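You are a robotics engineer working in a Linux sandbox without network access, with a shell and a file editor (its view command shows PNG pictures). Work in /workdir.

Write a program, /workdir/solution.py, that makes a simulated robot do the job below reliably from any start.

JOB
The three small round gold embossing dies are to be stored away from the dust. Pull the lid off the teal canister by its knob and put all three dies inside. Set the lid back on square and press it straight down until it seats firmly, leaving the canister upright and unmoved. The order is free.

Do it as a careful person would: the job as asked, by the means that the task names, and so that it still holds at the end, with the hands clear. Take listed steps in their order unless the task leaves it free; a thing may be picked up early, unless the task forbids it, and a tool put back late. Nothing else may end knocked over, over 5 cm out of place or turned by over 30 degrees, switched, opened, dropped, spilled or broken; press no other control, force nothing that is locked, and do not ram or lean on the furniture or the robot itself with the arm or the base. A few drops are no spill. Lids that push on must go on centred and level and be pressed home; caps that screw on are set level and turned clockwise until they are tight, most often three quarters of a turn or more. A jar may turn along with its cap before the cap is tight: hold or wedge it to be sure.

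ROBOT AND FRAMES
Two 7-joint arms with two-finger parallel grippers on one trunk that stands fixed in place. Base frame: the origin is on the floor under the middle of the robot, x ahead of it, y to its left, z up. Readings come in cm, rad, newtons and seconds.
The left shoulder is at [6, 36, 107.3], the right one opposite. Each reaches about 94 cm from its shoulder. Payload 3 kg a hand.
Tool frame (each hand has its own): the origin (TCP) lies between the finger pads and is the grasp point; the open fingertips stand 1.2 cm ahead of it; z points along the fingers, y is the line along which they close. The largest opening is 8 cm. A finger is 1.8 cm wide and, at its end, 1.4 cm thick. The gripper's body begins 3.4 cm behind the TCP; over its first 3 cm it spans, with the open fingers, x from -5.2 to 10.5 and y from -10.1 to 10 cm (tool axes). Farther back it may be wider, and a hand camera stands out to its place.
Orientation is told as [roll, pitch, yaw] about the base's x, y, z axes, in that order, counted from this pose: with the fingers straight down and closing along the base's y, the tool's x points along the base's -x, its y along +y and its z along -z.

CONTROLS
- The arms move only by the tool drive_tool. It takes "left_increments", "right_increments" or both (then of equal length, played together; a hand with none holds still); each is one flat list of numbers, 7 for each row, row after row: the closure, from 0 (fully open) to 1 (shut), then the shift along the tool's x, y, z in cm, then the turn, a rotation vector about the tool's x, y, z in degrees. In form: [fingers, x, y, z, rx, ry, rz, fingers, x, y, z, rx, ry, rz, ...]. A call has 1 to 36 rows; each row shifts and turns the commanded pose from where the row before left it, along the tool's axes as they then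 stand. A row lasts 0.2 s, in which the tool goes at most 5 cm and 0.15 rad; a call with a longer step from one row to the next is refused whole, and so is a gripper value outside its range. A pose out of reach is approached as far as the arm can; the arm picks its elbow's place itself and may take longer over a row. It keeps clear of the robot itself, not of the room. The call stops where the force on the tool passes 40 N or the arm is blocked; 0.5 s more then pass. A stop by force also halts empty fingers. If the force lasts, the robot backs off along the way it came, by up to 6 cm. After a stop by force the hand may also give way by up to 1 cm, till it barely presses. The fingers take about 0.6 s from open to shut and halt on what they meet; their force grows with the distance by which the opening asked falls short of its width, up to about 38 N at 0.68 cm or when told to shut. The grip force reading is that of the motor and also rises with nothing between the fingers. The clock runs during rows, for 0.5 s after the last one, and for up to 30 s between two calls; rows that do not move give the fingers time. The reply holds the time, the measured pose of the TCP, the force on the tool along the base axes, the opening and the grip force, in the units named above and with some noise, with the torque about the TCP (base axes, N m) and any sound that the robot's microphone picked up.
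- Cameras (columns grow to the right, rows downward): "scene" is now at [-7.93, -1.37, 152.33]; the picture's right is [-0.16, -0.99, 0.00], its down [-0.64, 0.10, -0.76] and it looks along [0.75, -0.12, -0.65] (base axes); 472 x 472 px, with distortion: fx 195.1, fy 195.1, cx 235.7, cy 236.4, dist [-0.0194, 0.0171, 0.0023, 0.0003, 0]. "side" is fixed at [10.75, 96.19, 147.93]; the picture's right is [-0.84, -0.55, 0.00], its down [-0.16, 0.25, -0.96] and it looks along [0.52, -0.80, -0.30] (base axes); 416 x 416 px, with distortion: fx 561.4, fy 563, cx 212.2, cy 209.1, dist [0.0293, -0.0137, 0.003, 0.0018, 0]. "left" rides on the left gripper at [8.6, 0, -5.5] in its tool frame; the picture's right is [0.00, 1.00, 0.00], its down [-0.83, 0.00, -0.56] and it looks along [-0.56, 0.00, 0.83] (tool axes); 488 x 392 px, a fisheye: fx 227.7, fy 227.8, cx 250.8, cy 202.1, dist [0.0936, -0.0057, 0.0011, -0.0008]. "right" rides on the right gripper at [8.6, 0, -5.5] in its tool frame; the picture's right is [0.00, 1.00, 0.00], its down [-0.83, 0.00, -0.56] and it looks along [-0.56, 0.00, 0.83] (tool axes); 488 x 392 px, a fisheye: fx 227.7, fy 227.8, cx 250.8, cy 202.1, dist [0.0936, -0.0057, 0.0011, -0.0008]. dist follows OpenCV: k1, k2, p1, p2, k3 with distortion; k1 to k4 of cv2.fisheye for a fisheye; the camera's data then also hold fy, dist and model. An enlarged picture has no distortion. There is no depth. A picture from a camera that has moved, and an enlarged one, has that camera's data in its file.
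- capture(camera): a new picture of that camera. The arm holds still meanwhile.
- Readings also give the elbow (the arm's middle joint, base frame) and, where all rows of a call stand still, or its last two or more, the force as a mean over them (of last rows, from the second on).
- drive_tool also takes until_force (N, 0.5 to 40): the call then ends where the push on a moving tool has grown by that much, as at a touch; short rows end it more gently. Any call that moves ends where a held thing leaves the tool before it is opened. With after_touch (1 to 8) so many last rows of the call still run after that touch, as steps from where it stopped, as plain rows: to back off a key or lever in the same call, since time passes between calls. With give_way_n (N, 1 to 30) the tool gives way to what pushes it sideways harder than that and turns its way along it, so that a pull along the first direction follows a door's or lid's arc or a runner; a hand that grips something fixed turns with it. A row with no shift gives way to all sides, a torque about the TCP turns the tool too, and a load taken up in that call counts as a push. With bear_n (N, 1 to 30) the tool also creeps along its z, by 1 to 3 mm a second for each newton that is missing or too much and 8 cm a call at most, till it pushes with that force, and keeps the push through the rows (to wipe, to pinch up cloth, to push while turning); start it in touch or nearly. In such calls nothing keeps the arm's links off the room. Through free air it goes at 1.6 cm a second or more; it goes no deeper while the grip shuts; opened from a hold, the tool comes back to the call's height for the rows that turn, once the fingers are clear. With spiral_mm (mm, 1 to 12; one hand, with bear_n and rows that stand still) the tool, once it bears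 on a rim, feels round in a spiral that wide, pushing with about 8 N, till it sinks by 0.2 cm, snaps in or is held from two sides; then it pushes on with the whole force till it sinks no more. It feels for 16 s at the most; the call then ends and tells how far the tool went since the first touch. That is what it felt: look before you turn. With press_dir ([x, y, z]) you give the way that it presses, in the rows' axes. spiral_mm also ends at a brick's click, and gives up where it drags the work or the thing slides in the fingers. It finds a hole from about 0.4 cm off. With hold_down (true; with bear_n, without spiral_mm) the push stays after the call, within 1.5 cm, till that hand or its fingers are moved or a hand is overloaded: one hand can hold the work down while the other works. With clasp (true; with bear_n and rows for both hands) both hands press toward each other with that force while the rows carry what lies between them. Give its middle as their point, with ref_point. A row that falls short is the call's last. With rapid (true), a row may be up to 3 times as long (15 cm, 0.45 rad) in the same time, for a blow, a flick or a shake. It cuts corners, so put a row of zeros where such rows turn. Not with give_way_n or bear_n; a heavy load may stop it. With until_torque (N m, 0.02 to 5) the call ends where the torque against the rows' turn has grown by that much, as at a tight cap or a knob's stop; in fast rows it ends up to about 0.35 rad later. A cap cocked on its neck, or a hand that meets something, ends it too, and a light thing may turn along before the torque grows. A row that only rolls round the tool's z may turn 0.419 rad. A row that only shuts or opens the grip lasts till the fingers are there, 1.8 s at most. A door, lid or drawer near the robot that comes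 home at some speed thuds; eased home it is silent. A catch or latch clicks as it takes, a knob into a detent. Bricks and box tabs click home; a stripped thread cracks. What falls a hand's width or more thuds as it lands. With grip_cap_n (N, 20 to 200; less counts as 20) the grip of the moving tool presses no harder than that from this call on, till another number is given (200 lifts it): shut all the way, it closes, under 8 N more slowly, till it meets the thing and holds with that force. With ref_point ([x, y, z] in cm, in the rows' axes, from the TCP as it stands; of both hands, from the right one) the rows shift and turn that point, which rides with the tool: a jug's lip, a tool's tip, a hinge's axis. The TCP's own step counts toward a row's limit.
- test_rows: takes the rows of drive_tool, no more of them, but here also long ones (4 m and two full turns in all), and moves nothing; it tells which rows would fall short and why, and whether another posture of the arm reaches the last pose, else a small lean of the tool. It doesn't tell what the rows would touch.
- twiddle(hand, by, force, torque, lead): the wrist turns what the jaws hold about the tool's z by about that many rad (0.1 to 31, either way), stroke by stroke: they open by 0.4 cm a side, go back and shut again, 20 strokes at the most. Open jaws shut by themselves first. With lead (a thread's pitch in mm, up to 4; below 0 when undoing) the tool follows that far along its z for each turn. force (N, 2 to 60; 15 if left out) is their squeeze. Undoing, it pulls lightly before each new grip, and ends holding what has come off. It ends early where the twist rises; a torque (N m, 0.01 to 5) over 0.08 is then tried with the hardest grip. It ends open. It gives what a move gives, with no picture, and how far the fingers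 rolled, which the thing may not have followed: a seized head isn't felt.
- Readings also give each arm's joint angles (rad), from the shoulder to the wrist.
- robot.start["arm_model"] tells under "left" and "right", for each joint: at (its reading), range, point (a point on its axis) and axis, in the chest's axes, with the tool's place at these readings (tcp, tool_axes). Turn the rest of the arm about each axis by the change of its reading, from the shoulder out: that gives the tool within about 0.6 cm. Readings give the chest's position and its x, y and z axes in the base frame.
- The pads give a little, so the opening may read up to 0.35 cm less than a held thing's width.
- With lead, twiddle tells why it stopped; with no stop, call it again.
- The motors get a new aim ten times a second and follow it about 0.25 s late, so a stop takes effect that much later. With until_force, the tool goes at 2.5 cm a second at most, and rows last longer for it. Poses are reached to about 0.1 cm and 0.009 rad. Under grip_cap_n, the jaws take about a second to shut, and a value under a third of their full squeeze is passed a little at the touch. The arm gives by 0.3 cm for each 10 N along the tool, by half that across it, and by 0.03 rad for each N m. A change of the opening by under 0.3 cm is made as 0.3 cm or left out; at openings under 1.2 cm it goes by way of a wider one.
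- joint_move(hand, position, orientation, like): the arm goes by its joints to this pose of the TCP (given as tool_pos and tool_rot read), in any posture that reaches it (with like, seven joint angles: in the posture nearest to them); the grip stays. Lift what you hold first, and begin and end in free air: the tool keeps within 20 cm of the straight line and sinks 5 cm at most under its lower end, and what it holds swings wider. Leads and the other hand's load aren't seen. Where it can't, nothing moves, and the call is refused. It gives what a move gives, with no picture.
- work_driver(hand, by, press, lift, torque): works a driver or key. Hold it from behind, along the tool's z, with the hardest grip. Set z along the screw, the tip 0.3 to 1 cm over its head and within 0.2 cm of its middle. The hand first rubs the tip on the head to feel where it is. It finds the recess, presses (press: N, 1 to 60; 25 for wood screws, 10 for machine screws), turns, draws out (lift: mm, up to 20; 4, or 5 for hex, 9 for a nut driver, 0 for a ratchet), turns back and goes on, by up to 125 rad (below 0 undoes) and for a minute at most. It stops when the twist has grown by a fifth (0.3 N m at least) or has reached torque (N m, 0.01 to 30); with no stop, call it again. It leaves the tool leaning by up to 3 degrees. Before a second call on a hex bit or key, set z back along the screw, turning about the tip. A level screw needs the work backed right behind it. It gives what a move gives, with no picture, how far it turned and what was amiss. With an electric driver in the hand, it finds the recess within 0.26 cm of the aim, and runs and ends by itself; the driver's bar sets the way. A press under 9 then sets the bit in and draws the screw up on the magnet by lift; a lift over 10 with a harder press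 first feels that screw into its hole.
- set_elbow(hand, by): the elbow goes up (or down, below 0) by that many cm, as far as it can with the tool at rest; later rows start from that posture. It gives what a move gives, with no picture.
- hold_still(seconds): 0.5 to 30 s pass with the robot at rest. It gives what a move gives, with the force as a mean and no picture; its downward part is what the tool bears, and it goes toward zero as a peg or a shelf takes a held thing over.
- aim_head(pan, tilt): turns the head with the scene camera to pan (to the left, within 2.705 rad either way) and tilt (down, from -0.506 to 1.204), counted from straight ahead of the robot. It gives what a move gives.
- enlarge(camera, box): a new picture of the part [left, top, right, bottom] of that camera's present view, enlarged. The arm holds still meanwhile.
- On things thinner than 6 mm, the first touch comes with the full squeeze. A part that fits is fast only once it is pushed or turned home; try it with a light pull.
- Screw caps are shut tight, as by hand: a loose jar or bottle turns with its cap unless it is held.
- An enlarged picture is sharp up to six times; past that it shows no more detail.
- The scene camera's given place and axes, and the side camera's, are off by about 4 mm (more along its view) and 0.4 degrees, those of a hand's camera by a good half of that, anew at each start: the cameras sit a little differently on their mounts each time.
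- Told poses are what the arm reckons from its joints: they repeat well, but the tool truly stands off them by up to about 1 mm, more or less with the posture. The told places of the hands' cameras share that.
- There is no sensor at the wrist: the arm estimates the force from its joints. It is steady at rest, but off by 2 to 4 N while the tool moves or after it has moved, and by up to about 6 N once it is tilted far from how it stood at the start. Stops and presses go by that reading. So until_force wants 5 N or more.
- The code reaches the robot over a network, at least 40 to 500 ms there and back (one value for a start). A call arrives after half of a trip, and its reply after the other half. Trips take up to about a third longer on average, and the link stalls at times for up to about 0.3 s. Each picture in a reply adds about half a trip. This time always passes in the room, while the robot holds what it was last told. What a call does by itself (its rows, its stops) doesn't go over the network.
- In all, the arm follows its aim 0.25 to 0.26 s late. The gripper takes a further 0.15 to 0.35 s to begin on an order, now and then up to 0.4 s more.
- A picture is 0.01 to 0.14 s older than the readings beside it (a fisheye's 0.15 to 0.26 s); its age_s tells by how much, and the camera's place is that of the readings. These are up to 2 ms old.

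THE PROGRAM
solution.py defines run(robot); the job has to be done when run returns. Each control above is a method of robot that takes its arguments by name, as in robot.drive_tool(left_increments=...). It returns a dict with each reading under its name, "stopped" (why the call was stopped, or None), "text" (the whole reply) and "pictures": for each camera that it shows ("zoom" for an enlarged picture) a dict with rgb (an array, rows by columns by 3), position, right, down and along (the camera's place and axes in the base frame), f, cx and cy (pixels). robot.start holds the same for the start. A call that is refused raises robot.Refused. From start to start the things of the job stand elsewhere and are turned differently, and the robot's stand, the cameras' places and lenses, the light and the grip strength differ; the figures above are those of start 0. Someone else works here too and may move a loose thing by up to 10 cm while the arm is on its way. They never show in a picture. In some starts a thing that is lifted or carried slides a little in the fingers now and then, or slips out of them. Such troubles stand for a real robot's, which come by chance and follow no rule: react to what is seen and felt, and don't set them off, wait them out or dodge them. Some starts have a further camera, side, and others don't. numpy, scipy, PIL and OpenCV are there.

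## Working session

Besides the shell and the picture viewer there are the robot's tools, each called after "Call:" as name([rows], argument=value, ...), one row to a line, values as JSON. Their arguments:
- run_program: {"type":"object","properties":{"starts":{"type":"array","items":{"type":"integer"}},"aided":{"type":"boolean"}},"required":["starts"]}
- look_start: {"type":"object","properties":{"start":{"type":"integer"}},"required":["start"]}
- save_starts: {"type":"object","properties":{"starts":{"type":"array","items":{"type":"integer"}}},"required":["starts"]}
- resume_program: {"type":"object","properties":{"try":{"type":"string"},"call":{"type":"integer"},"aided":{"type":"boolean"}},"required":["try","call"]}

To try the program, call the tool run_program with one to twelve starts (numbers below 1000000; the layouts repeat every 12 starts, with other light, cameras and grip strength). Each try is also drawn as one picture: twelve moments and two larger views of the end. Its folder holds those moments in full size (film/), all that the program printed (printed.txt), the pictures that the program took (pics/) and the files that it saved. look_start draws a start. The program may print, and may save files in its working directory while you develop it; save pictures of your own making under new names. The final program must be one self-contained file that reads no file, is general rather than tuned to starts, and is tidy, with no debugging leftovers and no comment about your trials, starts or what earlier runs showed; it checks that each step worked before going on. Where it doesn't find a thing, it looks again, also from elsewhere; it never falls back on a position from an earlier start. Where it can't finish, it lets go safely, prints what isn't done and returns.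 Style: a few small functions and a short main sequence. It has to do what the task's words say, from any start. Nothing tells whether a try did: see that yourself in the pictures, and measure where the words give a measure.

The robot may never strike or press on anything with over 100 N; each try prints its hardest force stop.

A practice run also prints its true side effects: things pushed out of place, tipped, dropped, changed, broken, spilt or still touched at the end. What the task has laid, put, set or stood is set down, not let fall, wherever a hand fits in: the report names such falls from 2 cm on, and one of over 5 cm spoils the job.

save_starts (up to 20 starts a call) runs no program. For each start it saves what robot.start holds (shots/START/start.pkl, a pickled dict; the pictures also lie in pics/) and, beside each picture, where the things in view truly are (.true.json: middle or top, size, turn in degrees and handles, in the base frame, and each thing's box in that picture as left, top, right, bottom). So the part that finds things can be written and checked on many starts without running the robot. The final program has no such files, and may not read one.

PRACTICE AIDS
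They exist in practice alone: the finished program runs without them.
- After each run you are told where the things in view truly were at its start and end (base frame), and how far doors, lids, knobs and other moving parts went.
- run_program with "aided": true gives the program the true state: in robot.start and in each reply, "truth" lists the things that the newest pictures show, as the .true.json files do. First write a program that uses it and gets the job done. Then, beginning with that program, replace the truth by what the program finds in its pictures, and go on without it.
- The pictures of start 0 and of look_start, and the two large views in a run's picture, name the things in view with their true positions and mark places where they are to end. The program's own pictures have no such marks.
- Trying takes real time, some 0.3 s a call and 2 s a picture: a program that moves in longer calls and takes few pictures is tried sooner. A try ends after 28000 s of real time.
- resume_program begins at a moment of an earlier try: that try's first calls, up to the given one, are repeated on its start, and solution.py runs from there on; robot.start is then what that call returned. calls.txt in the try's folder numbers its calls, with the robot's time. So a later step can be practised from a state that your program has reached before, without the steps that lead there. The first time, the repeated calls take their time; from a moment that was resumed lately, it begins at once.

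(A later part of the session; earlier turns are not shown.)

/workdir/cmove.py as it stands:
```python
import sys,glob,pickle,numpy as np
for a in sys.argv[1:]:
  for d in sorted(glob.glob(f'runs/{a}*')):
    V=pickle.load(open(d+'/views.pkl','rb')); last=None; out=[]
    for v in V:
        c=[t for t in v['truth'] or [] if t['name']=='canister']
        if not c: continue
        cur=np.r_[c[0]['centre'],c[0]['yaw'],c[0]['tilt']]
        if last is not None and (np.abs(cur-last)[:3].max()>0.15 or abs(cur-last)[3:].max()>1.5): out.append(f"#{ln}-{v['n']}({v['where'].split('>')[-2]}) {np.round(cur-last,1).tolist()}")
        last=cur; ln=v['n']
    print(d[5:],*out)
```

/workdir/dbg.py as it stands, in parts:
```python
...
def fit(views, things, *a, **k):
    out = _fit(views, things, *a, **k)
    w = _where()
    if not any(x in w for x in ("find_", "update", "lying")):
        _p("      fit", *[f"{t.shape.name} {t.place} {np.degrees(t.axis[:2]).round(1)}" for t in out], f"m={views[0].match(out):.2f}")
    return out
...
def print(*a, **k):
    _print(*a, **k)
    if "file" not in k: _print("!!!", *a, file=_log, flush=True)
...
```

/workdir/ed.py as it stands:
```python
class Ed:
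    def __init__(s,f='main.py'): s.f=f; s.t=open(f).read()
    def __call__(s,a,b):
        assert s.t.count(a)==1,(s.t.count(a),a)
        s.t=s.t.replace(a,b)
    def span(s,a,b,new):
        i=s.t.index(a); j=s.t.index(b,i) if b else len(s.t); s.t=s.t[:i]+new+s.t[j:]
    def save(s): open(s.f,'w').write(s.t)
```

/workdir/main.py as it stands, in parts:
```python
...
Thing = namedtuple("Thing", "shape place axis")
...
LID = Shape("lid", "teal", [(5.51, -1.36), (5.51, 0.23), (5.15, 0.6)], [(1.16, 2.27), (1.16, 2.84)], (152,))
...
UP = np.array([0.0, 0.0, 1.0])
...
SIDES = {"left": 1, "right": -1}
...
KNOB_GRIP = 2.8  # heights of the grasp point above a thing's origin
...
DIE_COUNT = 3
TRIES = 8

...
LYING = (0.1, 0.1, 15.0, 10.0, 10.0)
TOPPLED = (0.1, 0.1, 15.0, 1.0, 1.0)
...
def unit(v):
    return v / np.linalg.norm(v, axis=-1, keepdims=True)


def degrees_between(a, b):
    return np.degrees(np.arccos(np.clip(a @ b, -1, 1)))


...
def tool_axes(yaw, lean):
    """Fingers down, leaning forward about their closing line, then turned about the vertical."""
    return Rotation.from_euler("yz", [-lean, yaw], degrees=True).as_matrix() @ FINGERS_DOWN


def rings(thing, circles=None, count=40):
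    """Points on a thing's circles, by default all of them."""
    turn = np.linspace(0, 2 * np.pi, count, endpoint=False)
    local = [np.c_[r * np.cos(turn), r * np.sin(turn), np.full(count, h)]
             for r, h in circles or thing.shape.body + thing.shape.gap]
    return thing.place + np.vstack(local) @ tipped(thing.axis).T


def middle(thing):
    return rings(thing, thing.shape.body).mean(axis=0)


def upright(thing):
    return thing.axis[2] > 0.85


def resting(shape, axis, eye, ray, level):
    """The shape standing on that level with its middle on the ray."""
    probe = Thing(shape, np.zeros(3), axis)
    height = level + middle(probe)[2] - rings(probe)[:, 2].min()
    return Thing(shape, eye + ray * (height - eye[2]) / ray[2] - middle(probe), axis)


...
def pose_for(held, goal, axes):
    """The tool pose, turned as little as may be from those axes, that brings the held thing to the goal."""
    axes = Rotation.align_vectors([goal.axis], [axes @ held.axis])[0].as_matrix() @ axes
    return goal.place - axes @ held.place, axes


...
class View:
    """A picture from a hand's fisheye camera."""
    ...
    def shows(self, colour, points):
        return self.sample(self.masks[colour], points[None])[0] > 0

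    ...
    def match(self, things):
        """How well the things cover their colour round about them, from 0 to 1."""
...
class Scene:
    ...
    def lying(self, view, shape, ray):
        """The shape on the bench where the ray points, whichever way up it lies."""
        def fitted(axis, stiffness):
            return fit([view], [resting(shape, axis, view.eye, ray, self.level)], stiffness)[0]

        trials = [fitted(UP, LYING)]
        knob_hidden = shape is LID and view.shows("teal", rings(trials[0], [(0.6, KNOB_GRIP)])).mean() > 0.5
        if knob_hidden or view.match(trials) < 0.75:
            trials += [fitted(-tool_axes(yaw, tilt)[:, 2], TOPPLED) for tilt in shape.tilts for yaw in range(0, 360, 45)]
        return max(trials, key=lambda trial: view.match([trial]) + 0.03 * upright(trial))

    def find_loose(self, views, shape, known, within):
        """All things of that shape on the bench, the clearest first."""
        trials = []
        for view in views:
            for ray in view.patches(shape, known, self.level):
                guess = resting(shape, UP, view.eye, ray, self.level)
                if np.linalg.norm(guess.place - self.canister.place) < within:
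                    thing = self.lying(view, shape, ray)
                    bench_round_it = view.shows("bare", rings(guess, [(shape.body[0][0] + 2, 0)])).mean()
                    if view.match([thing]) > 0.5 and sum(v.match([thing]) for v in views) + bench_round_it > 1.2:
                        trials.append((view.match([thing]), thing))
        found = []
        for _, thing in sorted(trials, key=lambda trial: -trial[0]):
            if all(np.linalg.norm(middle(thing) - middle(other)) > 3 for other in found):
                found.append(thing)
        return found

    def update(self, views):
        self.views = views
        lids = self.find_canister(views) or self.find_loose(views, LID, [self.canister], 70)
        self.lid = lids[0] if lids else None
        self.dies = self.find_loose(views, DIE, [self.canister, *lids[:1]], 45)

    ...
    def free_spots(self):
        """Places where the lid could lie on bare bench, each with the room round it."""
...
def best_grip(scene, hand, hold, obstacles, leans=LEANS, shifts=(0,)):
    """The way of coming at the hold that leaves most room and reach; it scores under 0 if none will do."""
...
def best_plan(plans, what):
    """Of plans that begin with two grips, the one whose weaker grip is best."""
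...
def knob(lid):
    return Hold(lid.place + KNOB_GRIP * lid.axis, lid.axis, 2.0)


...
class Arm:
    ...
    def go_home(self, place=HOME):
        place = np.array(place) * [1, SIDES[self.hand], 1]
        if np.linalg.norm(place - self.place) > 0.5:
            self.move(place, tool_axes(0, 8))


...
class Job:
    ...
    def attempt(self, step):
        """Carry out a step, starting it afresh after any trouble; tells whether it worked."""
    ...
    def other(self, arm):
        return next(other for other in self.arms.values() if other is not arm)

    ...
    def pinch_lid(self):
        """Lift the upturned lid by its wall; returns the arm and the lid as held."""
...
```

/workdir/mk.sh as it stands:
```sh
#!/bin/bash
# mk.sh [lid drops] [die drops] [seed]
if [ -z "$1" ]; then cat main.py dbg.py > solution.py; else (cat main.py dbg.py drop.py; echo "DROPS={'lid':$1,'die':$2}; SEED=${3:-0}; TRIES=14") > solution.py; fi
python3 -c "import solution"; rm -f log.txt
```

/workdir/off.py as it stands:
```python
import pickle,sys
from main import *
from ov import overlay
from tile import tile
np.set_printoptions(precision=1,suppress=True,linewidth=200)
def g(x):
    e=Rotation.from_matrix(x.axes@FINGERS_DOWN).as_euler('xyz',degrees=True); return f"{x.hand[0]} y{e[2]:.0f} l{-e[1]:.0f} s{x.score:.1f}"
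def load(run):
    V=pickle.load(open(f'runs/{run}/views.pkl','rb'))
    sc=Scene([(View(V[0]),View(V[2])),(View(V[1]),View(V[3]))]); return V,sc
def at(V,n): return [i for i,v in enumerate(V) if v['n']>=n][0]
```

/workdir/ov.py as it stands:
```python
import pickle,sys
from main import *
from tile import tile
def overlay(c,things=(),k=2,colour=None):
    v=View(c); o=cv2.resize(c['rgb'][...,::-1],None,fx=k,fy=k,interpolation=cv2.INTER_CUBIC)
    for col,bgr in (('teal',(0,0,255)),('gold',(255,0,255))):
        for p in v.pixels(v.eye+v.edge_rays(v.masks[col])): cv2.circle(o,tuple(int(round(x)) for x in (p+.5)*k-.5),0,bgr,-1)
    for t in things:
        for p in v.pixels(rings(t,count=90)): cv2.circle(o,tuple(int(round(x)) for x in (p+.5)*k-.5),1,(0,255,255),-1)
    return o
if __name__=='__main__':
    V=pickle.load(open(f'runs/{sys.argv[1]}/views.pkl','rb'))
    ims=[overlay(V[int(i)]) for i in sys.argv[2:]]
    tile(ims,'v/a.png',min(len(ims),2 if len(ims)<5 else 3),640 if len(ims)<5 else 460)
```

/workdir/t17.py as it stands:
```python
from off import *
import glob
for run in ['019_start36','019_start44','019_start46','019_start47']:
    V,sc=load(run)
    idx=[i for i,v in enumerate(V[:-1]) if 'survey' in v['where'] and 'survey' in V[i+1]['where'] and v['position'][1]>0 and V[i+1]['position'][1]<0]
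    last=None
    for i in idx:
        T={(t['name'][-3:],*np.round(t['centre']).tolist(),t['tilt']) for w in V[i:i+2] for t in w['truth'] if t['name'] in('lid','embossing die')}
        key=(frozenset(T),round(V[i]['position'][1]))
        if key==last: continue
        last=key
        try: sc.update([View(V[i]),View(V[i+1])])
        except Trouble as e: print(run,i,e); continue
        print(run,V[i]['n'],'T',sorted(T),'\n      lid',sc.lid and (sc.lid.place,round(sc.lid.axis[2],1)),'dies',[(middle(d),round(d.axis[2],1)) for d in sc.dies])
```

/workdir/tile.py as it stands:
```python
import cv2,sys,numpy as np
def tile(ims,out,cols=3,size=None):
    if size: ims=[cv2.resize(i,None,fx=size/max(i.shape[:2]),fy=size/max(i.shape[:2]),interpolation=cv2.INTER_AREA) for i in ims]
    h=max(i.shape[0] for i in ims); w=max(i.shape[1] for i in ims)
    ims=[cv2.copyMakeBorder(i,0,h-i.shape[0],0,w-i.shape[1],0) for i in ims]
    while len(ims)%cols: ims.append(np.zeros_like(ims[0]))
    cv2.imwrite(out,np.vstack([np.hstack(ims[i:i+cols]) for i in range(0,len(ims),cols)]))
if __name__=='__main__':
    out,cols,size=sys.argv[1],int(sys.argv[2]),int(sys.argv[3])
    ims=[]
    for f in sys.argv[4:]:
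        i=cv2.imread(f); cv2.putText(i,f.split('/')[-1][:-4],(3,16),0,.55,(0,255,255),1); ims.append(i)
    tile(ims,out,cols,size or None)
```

```bash
cd /workdir && python3 summ.py 021 | cut -c1-1800; python3 cmove.py 021
```

```text
021_start48 101 calls 196.0s: rlid[-0.2,0.0,1.9]w1.95 #17:pop #22:row 16 touch F2 rdie[0.1,-0.1,1.6]w1.12 #41:thud ldie[-0.1,-0.2,1.5]w1.12 ldie[0.3,-0.3,1.5]w1.12 rlid[0.0,-0.1,2.0]w1.95 #97:snap, row 27 touch F1
021_start49 101 calls 174.9s: rlid[-0.1,-0.1,1.8]w1.96 #16:pop #22:row 10 touch F2 rdie[0.3,-0.1,1.5]w1.13 rdie[0.2,-0.1,1.3]w1.15 ldie[0.0,-0.2,1.4]w1.13 rlid[0.1,-0.1,1.9]w1.94 #97:snap, row 21 touch F2
021_start50 101 calls 172.5s: rlid[-0.1,-0.1,1.6]w1.96 #16:pop #22:row 13 touch F2 rdie[0.1,-0.1,1.2]w1.13 rdie[0.0,0.0,1.3]w1.13 ldie[0.0,-0.2,1.4]w1.13 rlid[0.0,0.1,1.7]w1.93 #97:snap, row 23 touch F2
021_start51 120 calls 198.2s: rlid[-0.0,-0.0,1.8]w1.96 #16:pop #20:thud, row 8 SLIP @[76.0, -22.0, 112.0] 
   open_canister: the load slipped out of the fingers :: {die[73,18,91]/0 die[62,-16,91]/0 die[62,10,91]/0} 
   store_dies: the die is not where it was :: {die[73,18,91]/0 die[62,-16,91]/0 die[68,4,91]/0} ldie[-0.0,-0.1,1.3]w1.14 rdie[-0.0,-0.1,1.4]w1.12 #60:row 3 SLIP @[62.0, -16.0, 104.0] 
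   store_dies: the load slipped out of the fingers :: {die[76,3,92]/7 die[62,-15,91]/0 die[68,4,91]/0} rdie[0.1,0.1,1.5]w1.12 ldie[0.1,-0.1,1.4]w1.1 rlid[-0.1,-0.0,1.8]w1.96 #116:snap, row 25 touch F2
021_start52 148 calls 320.7s: rlid[-0.2,0.1,1.9]w1.92 #16:pop #22:row 12 touch F2 rdie[0.0,0.1,1.4]w1.12 #41:thud rdie[0.2,0.1,1.4]w1.12 #53:row 3 SLIP @[72.0, 8.0, 102.0] 
   store_dies: the load slipped out of the fingers :: {die[73,9,91]/0 die[75,-12,92]/7 die[65,-8,91]/0 lid[78,-34,92]/0} rdie[0.1,-0.0,1.4]w1.12 #65:row 3 SLIP @[71.0, 8.0, 101.0] 
   store_dies: the load slipped out of the fingers :: {die[72,8,91]/0 die[75,-12,92]/7 die[65,-8,91]/0 lid[78,-34,92]/0} rdie[0.0,0.0,1.4]w1.15 #77:thud, row 7 SLIP @[67.0, 6.0, 112.0] 
   store_dies: the load slipped out of the fingers :: {die[67,7,91]/0 die[75,-12,92]/7 die[65,-8,91]/0 lid[78,-34,92]/0} rdie[-0.1,0.2,1.7]w1.12 #88:row 4 SLIP @[66.0, 6.0, 105.0] 
   store_dies: the load slipped out of the fingers :: {die[66,7,91]/0 die[75,-12,92]/7 die[65,-8,91]/0 lid[78,-34,92]/0} rdie[0.0,0.2,1.4]w1.12 rdie[-0.0,-0.1,1.5]w1.12 rlid[-0.0,0.1,1.9]w1.92 #144:snap, row 23 touch F1
021_start53 101 calls 196.9s: rlid[-0.1,0.1,1.8]w1.9 #16:pop #22:row 13 touch F2 rdie[-0.1,0.2,1.4]w1.1 rdie[0.1,0.1,1.5]w1.1 rdie[0.1,0.0,1.4]w1.1 rlid[0.0,-0.1,1.9]w1.9 #97:row 26 touch F1 #98:snap
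021_start48 #76-80(_lk) [-0.2, -0.2, 0.0, 0.0, 0.0]
021_start49 #58-62(_lk) [0.2, -0.2, 0.0, 0.0, 0.0] #76-80(_lk) [0.1, -0.3, 0.0, 0.0, 0.0]
021_start50 #58-62(_lk) [-0.1, -0.3, 0.0, -1.0, 0.0]
021_start51 #14-19(_lk) [0.1, -0.2, 0.0, 0.0, 0.0]
021_start52 #123-127(_lk) [-0.2, 0.0, 0.0, 0.0, 0.0]
021_start53 #58-62(_lk) [-0.2, -0.1, 0.0, 0.0, 0.0]
```

View /workdir/runs/021_start52/film.png

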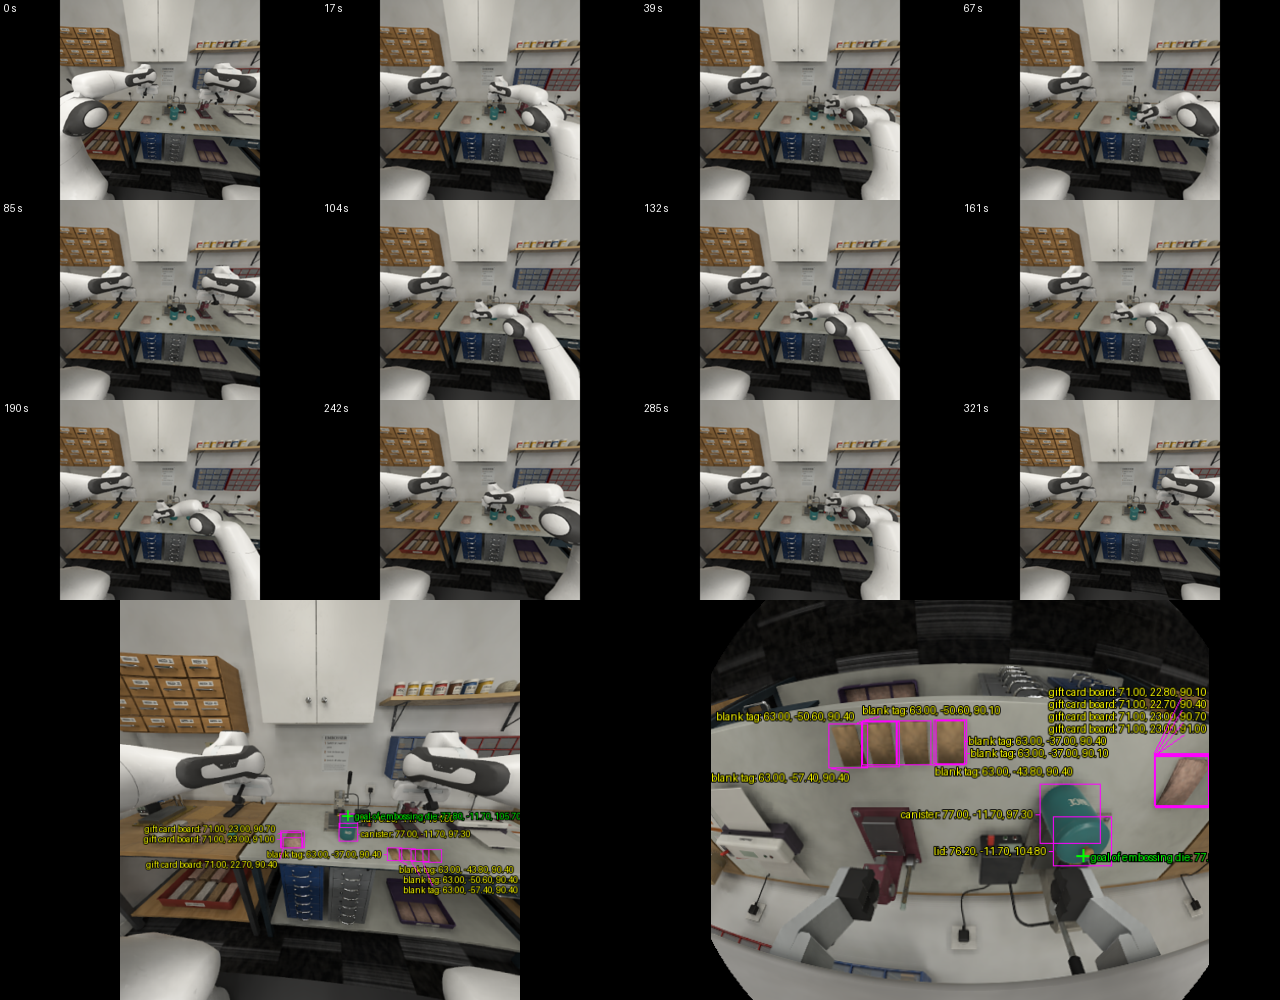

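```bash
cd /workdir && cat > t18.py <<'E'
from off import *
V,sc=load('019_start36')
for n in (22,118,129):
    i=at(V,n); vs=[View(V[i+1]),View(V[i])]; sc.update(vs[::-1]); T=[t for t in V[i+1]['truth'] if t['name']=='lid'][0]
    ax=unit(np.array(T['handles'][0])-T['centre']); print(n,'true',T['centre'],ax.round(2),[round(v.match([sc.lid]),2) for v in vs])
    j=[k for k in range(i+2,len(V)) if 'lid' in V[k]['where'] and 'survey' not in V[k]['where']][0]
    for views in ([vs[0]],vs,[View(V[j])],[View(V[j])]+vs):
        ray=unit(middle(sc.lid)-views[0].eye)
        tr=[fit(views,[resting(LID,-tool_axes(y,152)[:,2],views[0].eye,ray,sc.level)],TOPPLED)[0] for y in range(0,360,45)]
        s=[np.mean([v.match([t]) for v in views]) for t in tr]; b=tr[np.argmax(s)]
        print('   ',V[j]['n'],len(views),b.place,(b.axis*100).round(),round(degrees_between(b.axis,ax)),(np.array(s)*100).round(),[round(degrees_between(t.axis,ax)) for t in tr])
E
python3 t18.py
```

```text
22 true [66.3, -39.2, 92.3] [ 0.3  0.3 -0.9] [np.float64(0.98), np.float64(0.0)]
    110 1 [ 66.1 -39.7  92.9] [ 51. -62. -59.] 58 [92. 92. 97. 98. 97. 97. 97. 97.] [21, 40, 58, 58, 6, 7, 7, 6]
    110 2 [ 66.1 -39.7  92.9] [ 51. -62. -59.] 58 [46. 46. 49. 49. 49. 49. 49. 49.] [21, 40, 58, 58, 6, 7, 7, 6]
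    110 1 [ 66.1 -39.4  92.9] [ 30.  32. -90.] 3 [98. 98. 98. 98. 98. 98. 98. 98.] [4, 3, 2, 53, 2, 3, 3, 4]
    110 3 [ 66.  -39.4  92.9] [ 29.  34. -89.] 4 [64. 64. 64. 63. 65. 65. 65. 65.] [4, 3, 3, 51, 3, 4, 4, 4]
118 true [66.4, -39.0, 92.3] [ 0.3 -0.1 -1. ] [np.float64(0.97), np.float64(0.27)]
    121 1 [ 66.2 -39.1  92.9] [ 29.  24. -93.] 17 [95. 96. 96. 96. 96. 96. 96. 96.] [17, 12, 14, 22, 8, 17, 15, 14]
    121 2 [ 66.2 -39.1  92.8] [ 21.   7. -97.] 9 [86. 76. 74. 77. 91. 86. 85. 85.] [11, 11, 11, 9, 9, 11, 12, 13]
    121 1 [ 66.3 -38.9  92.9] [ 22.  -2. -98.] 4 [99. 99. 98. 98. 99. 99. 98. 98.] [4, 4, 3, 3, 4, 5, 5, 5]
    121 3 [ 66.3 -39.   92.9] [ 23.   5. -97.] 7 [87. 86. 85. 87. 88. 90. 92. 91.] [5, 4, 4, 4, 4, 6, 7, 6]
129 true [67.0, -40.5, 92.2] [ 0.  0. -1.] [np.float64(0.97), np.float64(0.74)]
    132 1 [ 66.9 -40.6  92.9] [   3.    3. -100.] 3 [95. 95. 94. 94. 96. 95. 94. 95.] [4, 5, 6, 3, 3, 8, 7, 5]
    132 2 [ 67.  -40.6  92.8] [  -1.   10. -100.] 6 [84. 78. 78. 88. 88. 91. 91. 90.] [4, 4, 4, 3, 3, 6, 6, 5]
    132 1 [ 67.1 -40.5  92.7] [   4.    0. -100.] 3 [97. 97. 97. 97. 98. 97. 97. 98.] [3, 3, 3, 3, 3, 3, 3, 3]
    132 3 [ 67.  -40.5  92.9] [   1.    4. -100.] 3 [87. 87. 87. 87. 91. 94. 92. 88.] [3, 3, 3, 3, 3, 3, 3, 3]
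```

```bash
cd /workdir && python3 - <<'E'
from ed import Ed
r=Ed()
r.span("        trials = [fitted(UP, LYING)]","    def find_loose",'''        def likeness(trial):
            return view.match([trial]) + 0.03 * upright(trial) - 0.02 * abs(rings(trial)[:, 2].min() - self.level)

        trials = [fitted(UP, LYING)]
        knob_hidden = shape is LID and view.shows("teal", rings(trials[0], [(0.6, KNOB_GRIP)])).mean() > 0.5
        if knob_hidden or view.match(trials) < 0.75:
            trials += [fitted(-tool_axes(yaw, tilt)[:, 2], TOPPLED)
                       for tilt in shape.tilts for yaw in range(0, 360, 45)]
        return max(trials, key=likeness)

''')
r("TRIES = 8","TRIES = 12")
r.save()
E
python3 t17.py | grep -A1 "start36 \(22\|87\|118\|129\)\|start47 102\|start44 45" | cut -c1-230 | sed 's/array//g; s/np.float64//g' ; sed -n 15,26p runs/019_start36/calls.txt | cut -c1-150
cat > e4.py <<'E'

def _run(robot):
    job = Job(robot)
    job.attempt(job.study_bench)
    globals()["TRIES"] = 3
    print(job.attempt(job.close_canister))
    job.attempt(job.withdraw)
E
cat main.py dbg.py e4.py > solution.py
```

```text
019_start36 22 T [('die', 69.0, -6.0, 91.0, 0), ('die', 75.0, 16.0, 91.0, 0), ('die', 88.0, 21.0, 91.0, 0), ('lid', 66.0, -39.0, 92.0, 154)] 
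      lid (([ 66. , -39.6,  92.9]), (-0.9)) dies [(([75.1, 16.4, 90.4]), (1.0)), (([68.8, -6.1, 90.4]), (1.0)), (([87.9, 20.9, 90.5]), (1.0))]
--
019_start36 87 T [('die', 73.0, 2.0, 91.0, 135), ('die', 80.0, -2.0, 92.0, 7), ('die', 88.0, 21.0, 91.0, 0), ('lid', 66.0, -39.0, 92.0, 154)] 
      lid (([ 66. , -39.6,  92.9]), (-0.9)) dies [(([73.5,  2.1, 91.8]), (-0.7)), (([87.9, 21. , 90.5]), (1.0))]
019_start36 118 T [('die', 73.0, 2.0, 91.0, 135), ('die', 80.0, -2.0, 92.0, 7), ('die', 88.0, 21.0, 91.0, 0), ('lid', 66.0, -39.0, 92.0, 164)] 
      lid (([ 66.2, -39.1,  92.9]), (-0.9)) dies [(([73.5,  2. , 91.8]), (-0.7)), (([87.8, 20.8, 90.4]), (1.0))]
019_start36 129 T [('die', 73.0, 2.0, 91.0, 135), ('die', 80.0, -2.0, 92.0, 7), ('die', 88.0, 21.0, 91.0, 0), ('lid', 67.0, -40.0, 92.0, 180)] 
      lid (([ 66.9, -40.6,  92.9]), (-1.0)) dies [(([73.5,  2. , 91.8]), (-0.7)), (([87.8, 21. , 90.5]), (1.0))]
--
019_start44 45 T [('die', 62.0, -11.0, 91.0, 0), ('die', 68.0, -24.0, 92.0, 90), ('die', 69.0, -4.0, 91.0, 0), ('lid', 77.0, -37.0, 92.0, 0)] 
      lid (([ 77.2, -36.6,  90.9]), (1.0)) dies [(([ 68.3, -24.6,  91.6]), (0.0)), (([69.3, -3.6, 90.2]), (1.0)), (([ 61.8, -11.1,  90.2]), (1.0))]
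--
019_start47 102 T [('die', 70.0, -2.0, 91.0, 135), ('die', 74.0, -10.0, 91.0, 0), ('die', 80.0, -7.0, 92.0, 7)] 
      lid (([ 79.3, -22. ,  91.3]), (1.0)) dies [(([70.4, -2.1, 91.9]), (-0.7)), (([74.1, -9.7, 90.5]), (1.0))]
15 29.9 s drive_tool
16 32.9 s drive_tool
17 34.8 s drive_tool
18 36.3 s drive_tool
19 36.9 s capture
20 39.5 s drive_tool
21 43.0 s drive_tool
22 43.6 s capture
23 44.4 s capture
24 47.0 s capture
25 47.7 s capture
26 52.8 s drive_tool
```

Call:
resume_program(try="019_start36", call=21, aided=true)

```text
start 36: the program ran to its end; ended at 186 s after 59 calls; force stops 0; side effects: tag was pushed out of place; tag was pushed out of place; tag was pushed out of place; picture: runs/022_start36/film.png
truly, at the start (base frame, cm): canister middle [82.2, -1.8, 97.3], turned -90.0 degrees; embossing die middle [87.5, 20.9, 91.3], turned -124.0 degrees; embossing die middle [68.6, -6.1, 91.3], turned 124.0 degrees; embossing die middle [74.9, 16.5, 91.3], turned 125.0 degrees; lid middle [81.3, -1.8, 104.8], turned -90.0 degrees
truly, at the end (base frame, cm): canister middle [82.2, -1.7, 97.3], turned -90.0 degrees; embossing die middle [87.5, 20.9, 91.3], turned -124.0 degrees; embossing die middle [68.6, -6.1, 91.3], turned 124.0 degrees; embossing die middle [74.9, 16.5, 91.3], turned 125.0 degrees; lid middle [65.7, -39.4, 92.2], turned 41.0 degrees; blank tag middle [67.1, -35.6, 90.1], turned -94.0 degrees; blank tag middle [65.2, -43.9, 90.4], turned -93.0 degrees; blank tag middle [68.0, -27.0, 90.4], turned -92.0 degrees; blank tag middle [68.0, -27.0, 90.1], turned -87.0 degrees; blank tag middle [67.7, -43.7, 90.1], turned -88.0 degrees; blank tag middle [66.5, -49.0, 90.4], turned -92.0 degrees; blank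 tag middle [68.1, -48.7, 90.1], turned -88.0 degrees; gift card board middle [76.0, 33.0, 91.0], turned -95.0 degrees; gift card board middle [76.0, 33.0, 90.7], turned -90.0 degrees; gift card board middle [76.0, 32.7, 90.4], turned -87.0 degrees; gift card board middle [76.0, 32.8, 90.1], turned -86.0 degrees
truly, parts that move: hot embosser lever turns from 0 (shut) to 90 (open) degrees: -0 at the start, -0 to -0 on the way, -0 at the end; hot embosser ram slides from -2 (shut) to 41 (open) mm: -0 at the start, -0 to -0 on the way, -0 at the end; hot embosser switch turns from 0 (shut) to 48 (open) degrees: -0 at the start, -0 to -0 on the way, -0 at the end; top grey drawer cabinet drawer slides from 0 (shut) to 315 (open) mm: 0 at the start, 0 to 0 on the way, 0 at the end; tag punch ram slides from -2 (shut) to 23 (open) mm: -0 at the start, -0 to -0 on the way, -0 at the end; tag punch lever turns from 0 (shut) to 70 (open) degrees: -0 at the start, -0 to -0 on the way, -0 at the end
close_canister: no hand has the room and reach for the lid
close_canister: no hand has the room and reach for the lid
close_canister: no hand has the room and reach for the lid
False
```

```bash
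cd /workdir && grep -v "^      fit" runs/022_start36/log.txt | cut -c1-260 | sed -n 8,50p
```

```text
8  r study_bench>look_from>_lk>look view3 [('ter', [82.2, -1.7, 97.3], 7), ('die', [87.5, 20.9, 91.3], 0), ('die', [68.6, -6.1, 91.3], 0), ('die', [74.9, 16.5, 91.3], 0), ('lid', [66.3, -39.2, 92.3], 154)] []
      mount left [-0.28  0.26  0.47]
      mount right [-0.02  0.09 -0.01]
9  l close_canister>survey>look_from>_lk>look view4 [('ter', [82.2, -1.7, 97.3], 7), ('die', [87.5, 20.9, 91.3], 0), ('die', [68.6, -6.1, 91.3], 0), ('die', [74.9, 16.5, 91.3], 0), ('lid', [66.3, -39.2, 92.3], 154)] []
10  r close_canister>survey>look_from>_lk>look view5 [('ter', [82.2, -1.7, 97.3], 7), ('die', [87.5, 20.9, 91.3], 0), ('die', [68.6, -6.1, 91.3], 0), ('die', [74.9, 16.5, 91.3], 0), ('lid', [66.3, -39.2, 92.3], 154)] []
      scene 90.22 [ 81.49  -1.85 104.23] [-6.6  0. ] lid [ 65.81 -39.56  93.19] dies [74.9 16.5] [87.47 20.56] [68.59 -6.25]
11 61.9 r close_canister>turn_lid_over>pinch_lid>hover>move [70.44, -42.25, 112.15] [0.0, -0.0, 69.0] F [-0.1, -0.3, 0.7] w 7.96 q4 1.56 
12  r close_canister>turn_lid_over>pinch_lid>_lk>look view6 [('ter', [82.2, -1.7, 97.3], 7), ('die', [87.5, 20.9, 91.3], 0), ('die', [68.6, -6.1, 91.3], 0), ('die', [74.9, 16.5, 91.3], 0), ('lid', [66.3, -39.2, 92.3], 154)] []
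      seen lid [ 65.89 -39.51  93.08] [ 0.38  0.16 -0.91]
13 66.3 r close_canister>turn_lid_over>pinch_lid>hover>move [63.9, -34.47, 112.33] [-0.0, -0.0, 17.0] F [1.3, -0.8, 1.2] w 3.23 q4 1.86 
14 68.2 r close_canister>turn_lid_over>pinch_lid>move [63.85, -34.56, 97.24] [-0.0, -0.0, 17.0] F [-1.2, -0.8, 1.4] w 3.23 q4 2.08 
15 74.4 r close_canister>turn_lid_over>pinch_lid>grasp>move [63.85, -34.53, 94.23] [0.0, -0.0, 16.0] F [1.2, -1.0, 0.6] w 3.23 q4 2.1 
16 77.1 r close_canister>turn_lid_over>pinch_lid>grasp [63.86, -34.53, 94.27] [0.0, -0.0, 17.0] F [1.4, -1.2, 0.8] w 0.2 q4 2.1 
17 79.3 r close_canister>turn_lid_over>pinch_lid>rise>hover>move [63.82, -34.57, 112.24] [0.0, -0.0, 16.0] F [-0.6, -1.7, 0.8] w 0.2 q4 1.86 
!!! close_canister: no hand has the room and reach for the lid
18 81.0 r withdraw>put_down>hover>move [63.82, -34.57, 112.21] [0.0, -0.0, 16.0] F [-0.6, -1.7, 0.8] w 0.2 q4 1.86 
19 83.2 r withdraw>put_down>move [63.83, -34.49, 95.71] [0.0, -0.0, 17.0] F [1.1, -0.5, 1.1] w 0.2 q4 2.09 
20 86.9 r withdraw>put_down>move [63.89, -34.47, 94.22] [-1.0, -0.0, 16.0] F [0.6, -0.8, 2.8] w 0.2 q4 2.1 ["stopped in row 14 (right hand): the force on the tool changed by as much as was asked; the commanded pose now lies on the row's line, as far along as t
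21 88.9 r withdraw>put_down>open_to [63.9, -34.48, 94.22] [0.0, 0.0, 16.0] F [0.7, -0.2, 1.8] w 2.69 q4 2.09 
22 91.1 r withdraw>rise>hover>move [63.73, -34.61, 112.2] [0.0, -0.0, 16.0] F [-0.6, -1.1, 0.1] w 2.69 q4 1.87 
23 93.5 r withdraw>go_home>move [52.04, -33.94, 126.02] [-0.0, -8.0, 0.0] F [-1.5, -1.8, 0.9] w 8.0 q4 2.03 
24  l close_canister>survey>look_from>_lk>look view7 [('ter', [82.2, -1.7, 97.3], 7), ('die', [87.5, 20.9, 91.3], 0), ('die', [68.6, -6.1, 91.3], 0), ('die', [74.9, 16.5, 91.3], 0), ('lid', [66.2, -39.6, 92.3], 154)] []
25  r close_canister>survey>look_from>_lk>look view8 [('ter', [82.2, -1.7, 97.3], 7), ('die', [87.5, 20.9, 91.3], 0), ('die', [68.6, -6.1, 91.3], 0), ('die', [74.9, 16.5, 91.3], 0), ('lid', [66.2, -39.6, 92.3], 154)] []
      scene 90.22 [ 81.51  -1.84 104.23] [-6.6  0.1] lid None dies [87.56 20.86] [74.93 16.47] [68.77 -6.18]
26 99.7 l close_canister>survey>look_from>go_home>move [57.99, 17.01, 125.96] [-0.0, -8.0, 0.0] F [1.1, 0.1, -0.7] w 8.0 q4 1.74 
27 102.0 r close_canister>survey>look_from>go_home>move [57.98, -17.0, 126.0] [0.0, -8.0, 0.0] F [-1.5, -0.1, 0.5] w 8.0 q4 1.73 
28  l close_canister>survey>look_from>_lk>look view9 [('ter', [82.2, -1.7, 97.3], 7), ('die', [87.5, 20.9, 91.3], 0), ('die', [68.6, -6.1, 91.3], 0), ('die', [74.9, 16.5, 91.3], 0), ('lid', [66.2, -39.6, 92.3], 154)] []
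29  r close_canister>survey>look_from>_lk>look view10 [('ter', [82.2, -1.7, 97.3], 7), ('die', [87.5, 20.9, 91.3], 0), ('die', [68.6, -6.1, 91.3], 0), ('die', [74.9, 16.5, 91.3], 0), ('lid', [66.2, -39.6, 92.3], 154)] []
      scene 90.22 [ 81.6   -1.87 103.96] [-6.5  0. ] lid [ 65.57 -39.66  93.2 ] dies [68.5  -6.28] [87.57 20.88] [74.99 16.47]
30 109.1 l close_canister>survey>go_home>move [51.94, 33.98, 126.03] [-0.0, -8.0, 0.0] F [1.3, -0.1, -1.8] w 8.0 q4 2.03 
31 111.5 r close_canister>survey>go_home>move [51.96, -33.99, 126.03] [0.0, -8.0, 0.0] F [-0.9, -1.1, 0.2] w 8.0 q4 2.03 
32 113.7 r close_canister>turn_lid_over>pinch_lid>hover>move [63.3, -34.94, 111.88] [-0.0, 0.0, 16.0] F [-1.1, -0.4, 0.7] w 8.0 q4 1.89 
33  r close_canister>turn_lid_over>pinch_lid>_lk>look view11 [('ter', [82.2, -1.7, 97.3], 7), ('die', [87.5, 20.9, 91.3], 0), ('die', [68.6, -6.1, 91.3], 0), ('die', [74.9, 16.5, 91.3], 0), ('lid', [66.2, -39.6, 92.3], 154)] []
      seen lid [ 65.71 -39.74  93.2 ] [ 0.28 -0.44 -0.85]
34 119.3 r close_canister>turn_lid_over>pinch_lid>hover>move [70.33, -37.22, 112.06] [0.0, 0.0, -61.0] F [-0.6, -0.6, 0.2] w 3.25 q4 1.58 
35 121.5 r close_canister>turn_lid_over>pinch_lid>move [70.43, -37.26, 97.72] [0.0, 0.0, -61.0] F [-0.4, -0.3, 1.3] w 3.25 q4 1.8 
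36 128.0 r close_canister>turn_lid_over>pinch_lid>grasp>move [70.44, -37.28, 94.56] [0.0, -0.0, -61.0] F [-0.4, -0.7, 2.0] w 3.25 q4 1.82 
37 130.9 r close_canister>turn_lid_over>pinch_lid>grasp [70.44, -37.28, 94.58] [-0.0, -0.0, -61.0] F [-0.5, -0.8, 2.2] w 0.16 q4 1.82 
38 133.1 r close_canister>turn_lid_over>pinch_lid>rise>hover>move [70.37, -37.24, 111.99] [0.0, -0.0, -61.0] F [-0.8, 0.4, -0.5] w 0.16 q4 1.58 
!!! close_canister: no hand has the room and reach for the lid
39 134.7 r withdraw>put_down>hover>move [70.5, -37.21, 111.95] [0.0, -0.0, -61.0] F [-1.1, -0.3, -0.8] w 0.16 q4 1.58 
40 136.6 r withdraw>put_down>move [70.4, -37.29, 96.07] [-0.0, -0.0, -61.0] F [0.0, 0.2, 1.3] w 0.16 q4 1.81 
41 140.9 r withdraw>put_down>move [70.45, -37.21, 94.4] [-0.0, -0.0, -61.0] F [1.1, -1.5, 2.2] w 0.18 q4 1.81 ["stopped in row 17 (right hand): the force on the tool changed by as much as was asked; the commanded pose now lies on the row's line, as far along a
```

View /workdir/runs/022_start36/film.png

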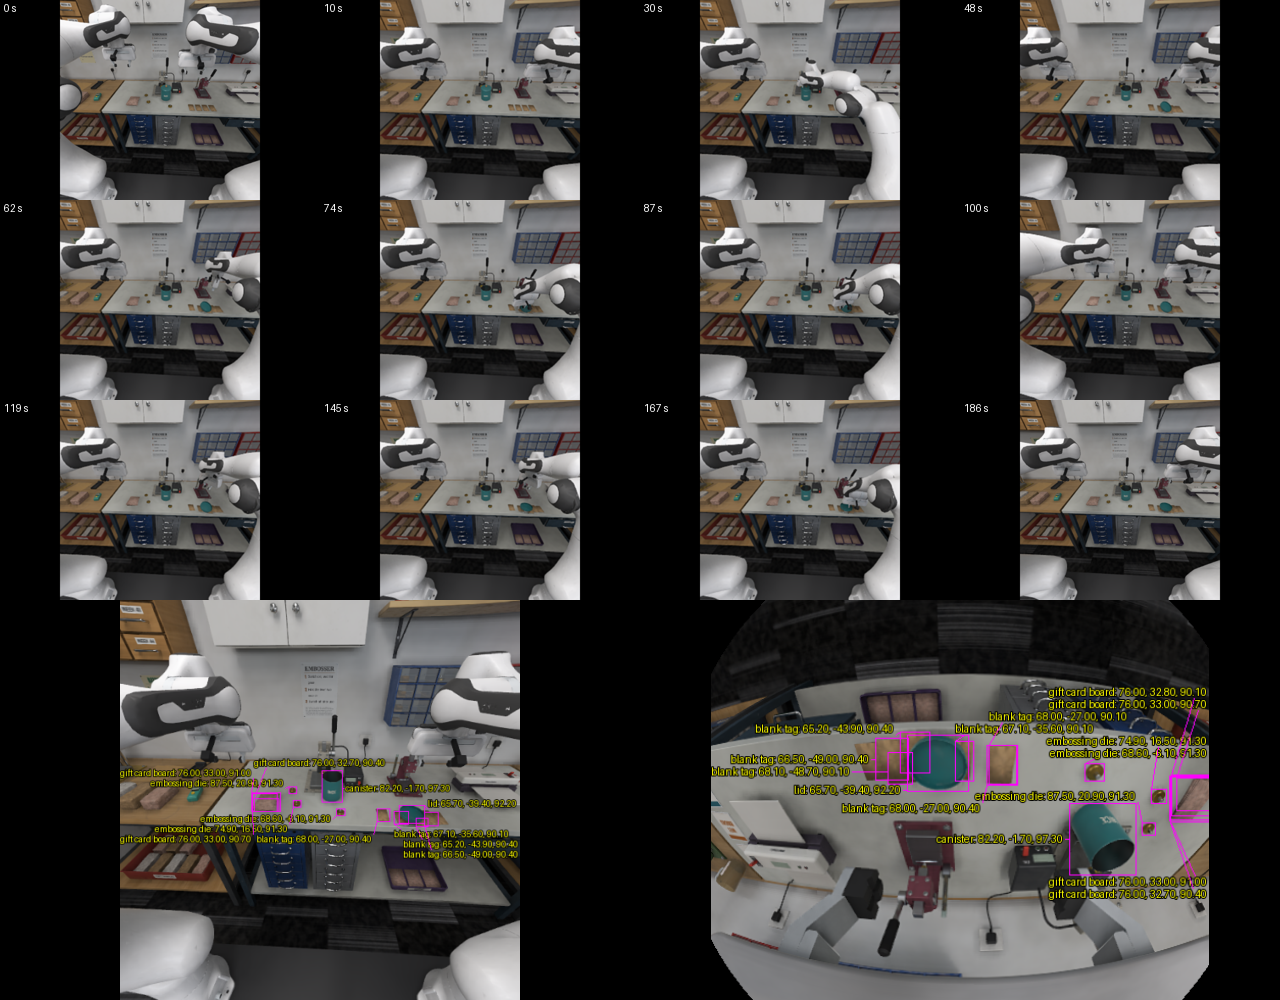

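```bash
cd /workdir && python3 - <<'E'
from ed import Ed
r=Ed()
r('''def wall_plan(scene, hands=SIDES):''','''def shared_plan(scene):
    """Each hand's grip on the lid at a free spot that both of them reach, and that goal."""
    goals = [Thing(LID, place, UP) for place, _ in scene.free_spots() if abs(place[1]) < 25]
    obstacles = scene.obstacles(LID)
    *grips, goal = best_plan([(*[best_grip(scene, hand, knob(goal), obstacles, [0]) for hand in SIDES], goal)
                              for goal in goals], "handing over the lid")
    return dict(zip(SIDES, grips)), goal


def wall_plan(scene, hands=SIDES):''')
r.span('''        giver, held = self.pinch_lid()''','''        giver.go_home()
        scene.lid = Thing''','''        puts, goal = shared_plan(scene)
        giver, held = self.pinch_lid()
        taker = self.other(giver)
''')
r("taker.rest = pose_for(held, goal, put.axes)","taker.rest = pose_for(held, goal, puts[taker.hand].axes)")
r.save()
E
cat > t19.py <<'E'
from off import *
import glob,time
for d in sorted(glob.glob('runs/021_*'))+sorted(glob.glob('runs/016_*')):
    V,sc=load(d[5:]); i=[k for k,v in enumerate(V) if 'close_canister>survey' in v['where']][0]; sc.update([View(V[i]),View(V[i+1])]); t=time.time()
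    try: p,goal=shared_plan(sc); print(d,sc.canister.place,goal.place,*map(g,p.values()),round(time.time()-t,1))
    except Trouble as e: print(d,e)
E
python3 t19.py; ./mk.sh
```

```text
runs/021_start48 [ 80.7  -2.4 104.5] [68.   4.  91.4] l y-27 l-0 s20.9 r y-27 l-0 s18.6 0.3
runs/021_start49 [ 71.7  -7.4 104.1] [60.   8.  91.2] l y-27 l-0 s21.1 r y39 l-0 s20.7 0.5
runs/021_start50 [ 71.3 -12.5 104. ] [62.   6.  91.1] l y-28 l-0 s21.1 r y37 l-0 s20.8 0.5
runs/021_start51 [ 76.2   3.  104.1] [ 62.  -10.   91.3] l y-39 l-0 s20.3 r y25 l-0 s21.2 0.3
runs/021_start52 [ 76.1 -11.9 104.3] [64.   4.  91.4] l y-29 l-0 s21.0 r y35 l-0 s20.8 0.4
runs/021_start53 [ 75.8 -11.9 104.2] [64.   4.  91.2] l y-29 l-0 s21.0 r y35 l-0 s20.8 0.3
runs/016_start31 [ 71.    3.4 104.2] [ 60.  -10.   91.4] l y20 l-0 s20.0 r y26 l-0 s21.1 0.4
runs/016_start32 [ 76.1 -16.9 104.1] [66.   0.  91.1] l y-31 l-0 s21.0 r y31 l-0 s21.0 0.4
runs/016_start33 [ 81.1  -2.2 104.2] [68.   4.  91.3] l y-27 l-0 s21.1 r y-27 l-0 s18.9 0.3
runs/016_start34 [ 70.7   2.6 104.2] [58.  -6.  91.3] l y21 l-0 s20.0 r y30 l-0 s21.0 0.4
runs/016_start35 [ 80.8  -7.  104.1] [68.   0.  91.2] l y-30 l-0 s21.0 r y-30 l-0 s20.3 0.4
runs/016_start38 [ 71.  -11.8 103.9] [62.   6.  91.1] l y-28 l-0 s21.1 r y37 l-0 s20.8 0.5
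```

Call:
resume_program(try="019_start36", call=21, aided=true)

```text
start 36: the program ran to its end; ended at 399 s after 147 calls; force stops 0; side effects: tag was pushed out of place; tag was pushed out of place; tag was pushed out of place; picture: runs/023_start36/film.png
truly, at the start (base frame, cm): canister middle [82.2, -1.8, 97.3], turned -90.0 degrees; embossing die middle [87.5, 20.9, 91.3], turned -124.0 degrees; embossing die middle [68.6, -6.1, 91.3], turned 124.0 degrees; embossing die middle [74.9, 16.5, 91.3], turned 125.0 degrees; lid middle [81.3, -1.8, 104.8], turned -90.0 degrees
truly, at the end (base frame, cm): canister middle [82.2, -1.7, 97.3], turned -90.0 degrees; embossing die middle [83.3, -3.7, 93.0], turned -128.0 degrees; embossing die middle [82.3, 0.7, 92.8], turned 143.0 degrees; embossing die middle [80.0, -2.6, 91.9], turned 132.0 degrees; blank tag middle [67.1, -35.6, 90.1], turned -94.0 degrees; blank tag middle [65.2, -43.0, 90.5], turned -96.0 degrees; blank tag middle [68.0, -27.0, 90.4], turned -92.0 degrees; blank tag middle [68.0, -27.0, 90.1], turned -87.0 degrees; blank tag middle [67.7, -42.8, 90.1], turned -88.0 degrees; blank tag middle [66.5, -48.2, 90.4], turned -92.0 degrees; blank tag middle [68.0, -47.8, 90.1], turned -88.0 degrees; gift card board middle [76.0, 33.0, 91.0], turned -95.0 degrees; gift card board middle [76.0, 33.0, 90.7], turned -90.0 degrees; gift card board middle [76.0, 32.7, 90.4], turned -87.0 degrees; gift card board middle [76.0, 32.8, 90.1], turned -86.0 degrees; blank tag middle [66.9, -53.1, 90.1], turned -89.0 degrees
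truly, parts that move: hot embosser ram slides from -2 (shut) to 41 (open) mm: -0 at the start, -0 to -0 on the way, -0 at the end; hot embosser lever turns from 0 (shut) to 90 (open) degrees: -0 at the start, -0 to -0 on the way, -0 at the end; top blue drawer cabinet drawer slides from 0 (shut) to 315 (open) mm: 0 at the start, 0 to 0 on the way, 0 at the end; top grey drawer cabinet drawer slides from 0 (shut) to 315 (open) mm: 0 at the start, 0 to 0 on the way, 0 at the end; second blue drawer cabinet drawer slides from 0 (shut) to 315 (open) mm: 0 at the start, 0 to 0 on the way, 0 at the end; hot embosser switch turns from 0 (shut) to 48 (open) degrees: -0 at the start, -0 to -0 on the way, -0 at the end; second grey drawer cabinet drawer slides from 0 (shut) to 315 (open) mm: 0 at the start, 0 to 0 on the way, 0 at the end; tag punch ram slides from -2 (shut) to 23 (open) mm: -0 at the start, -0 to -0 on the way, -0 at the end
store_dies: the die is not where it was
close_canister: the lid is not where it was
close_canister: the lid lay upside down and was turned over
```

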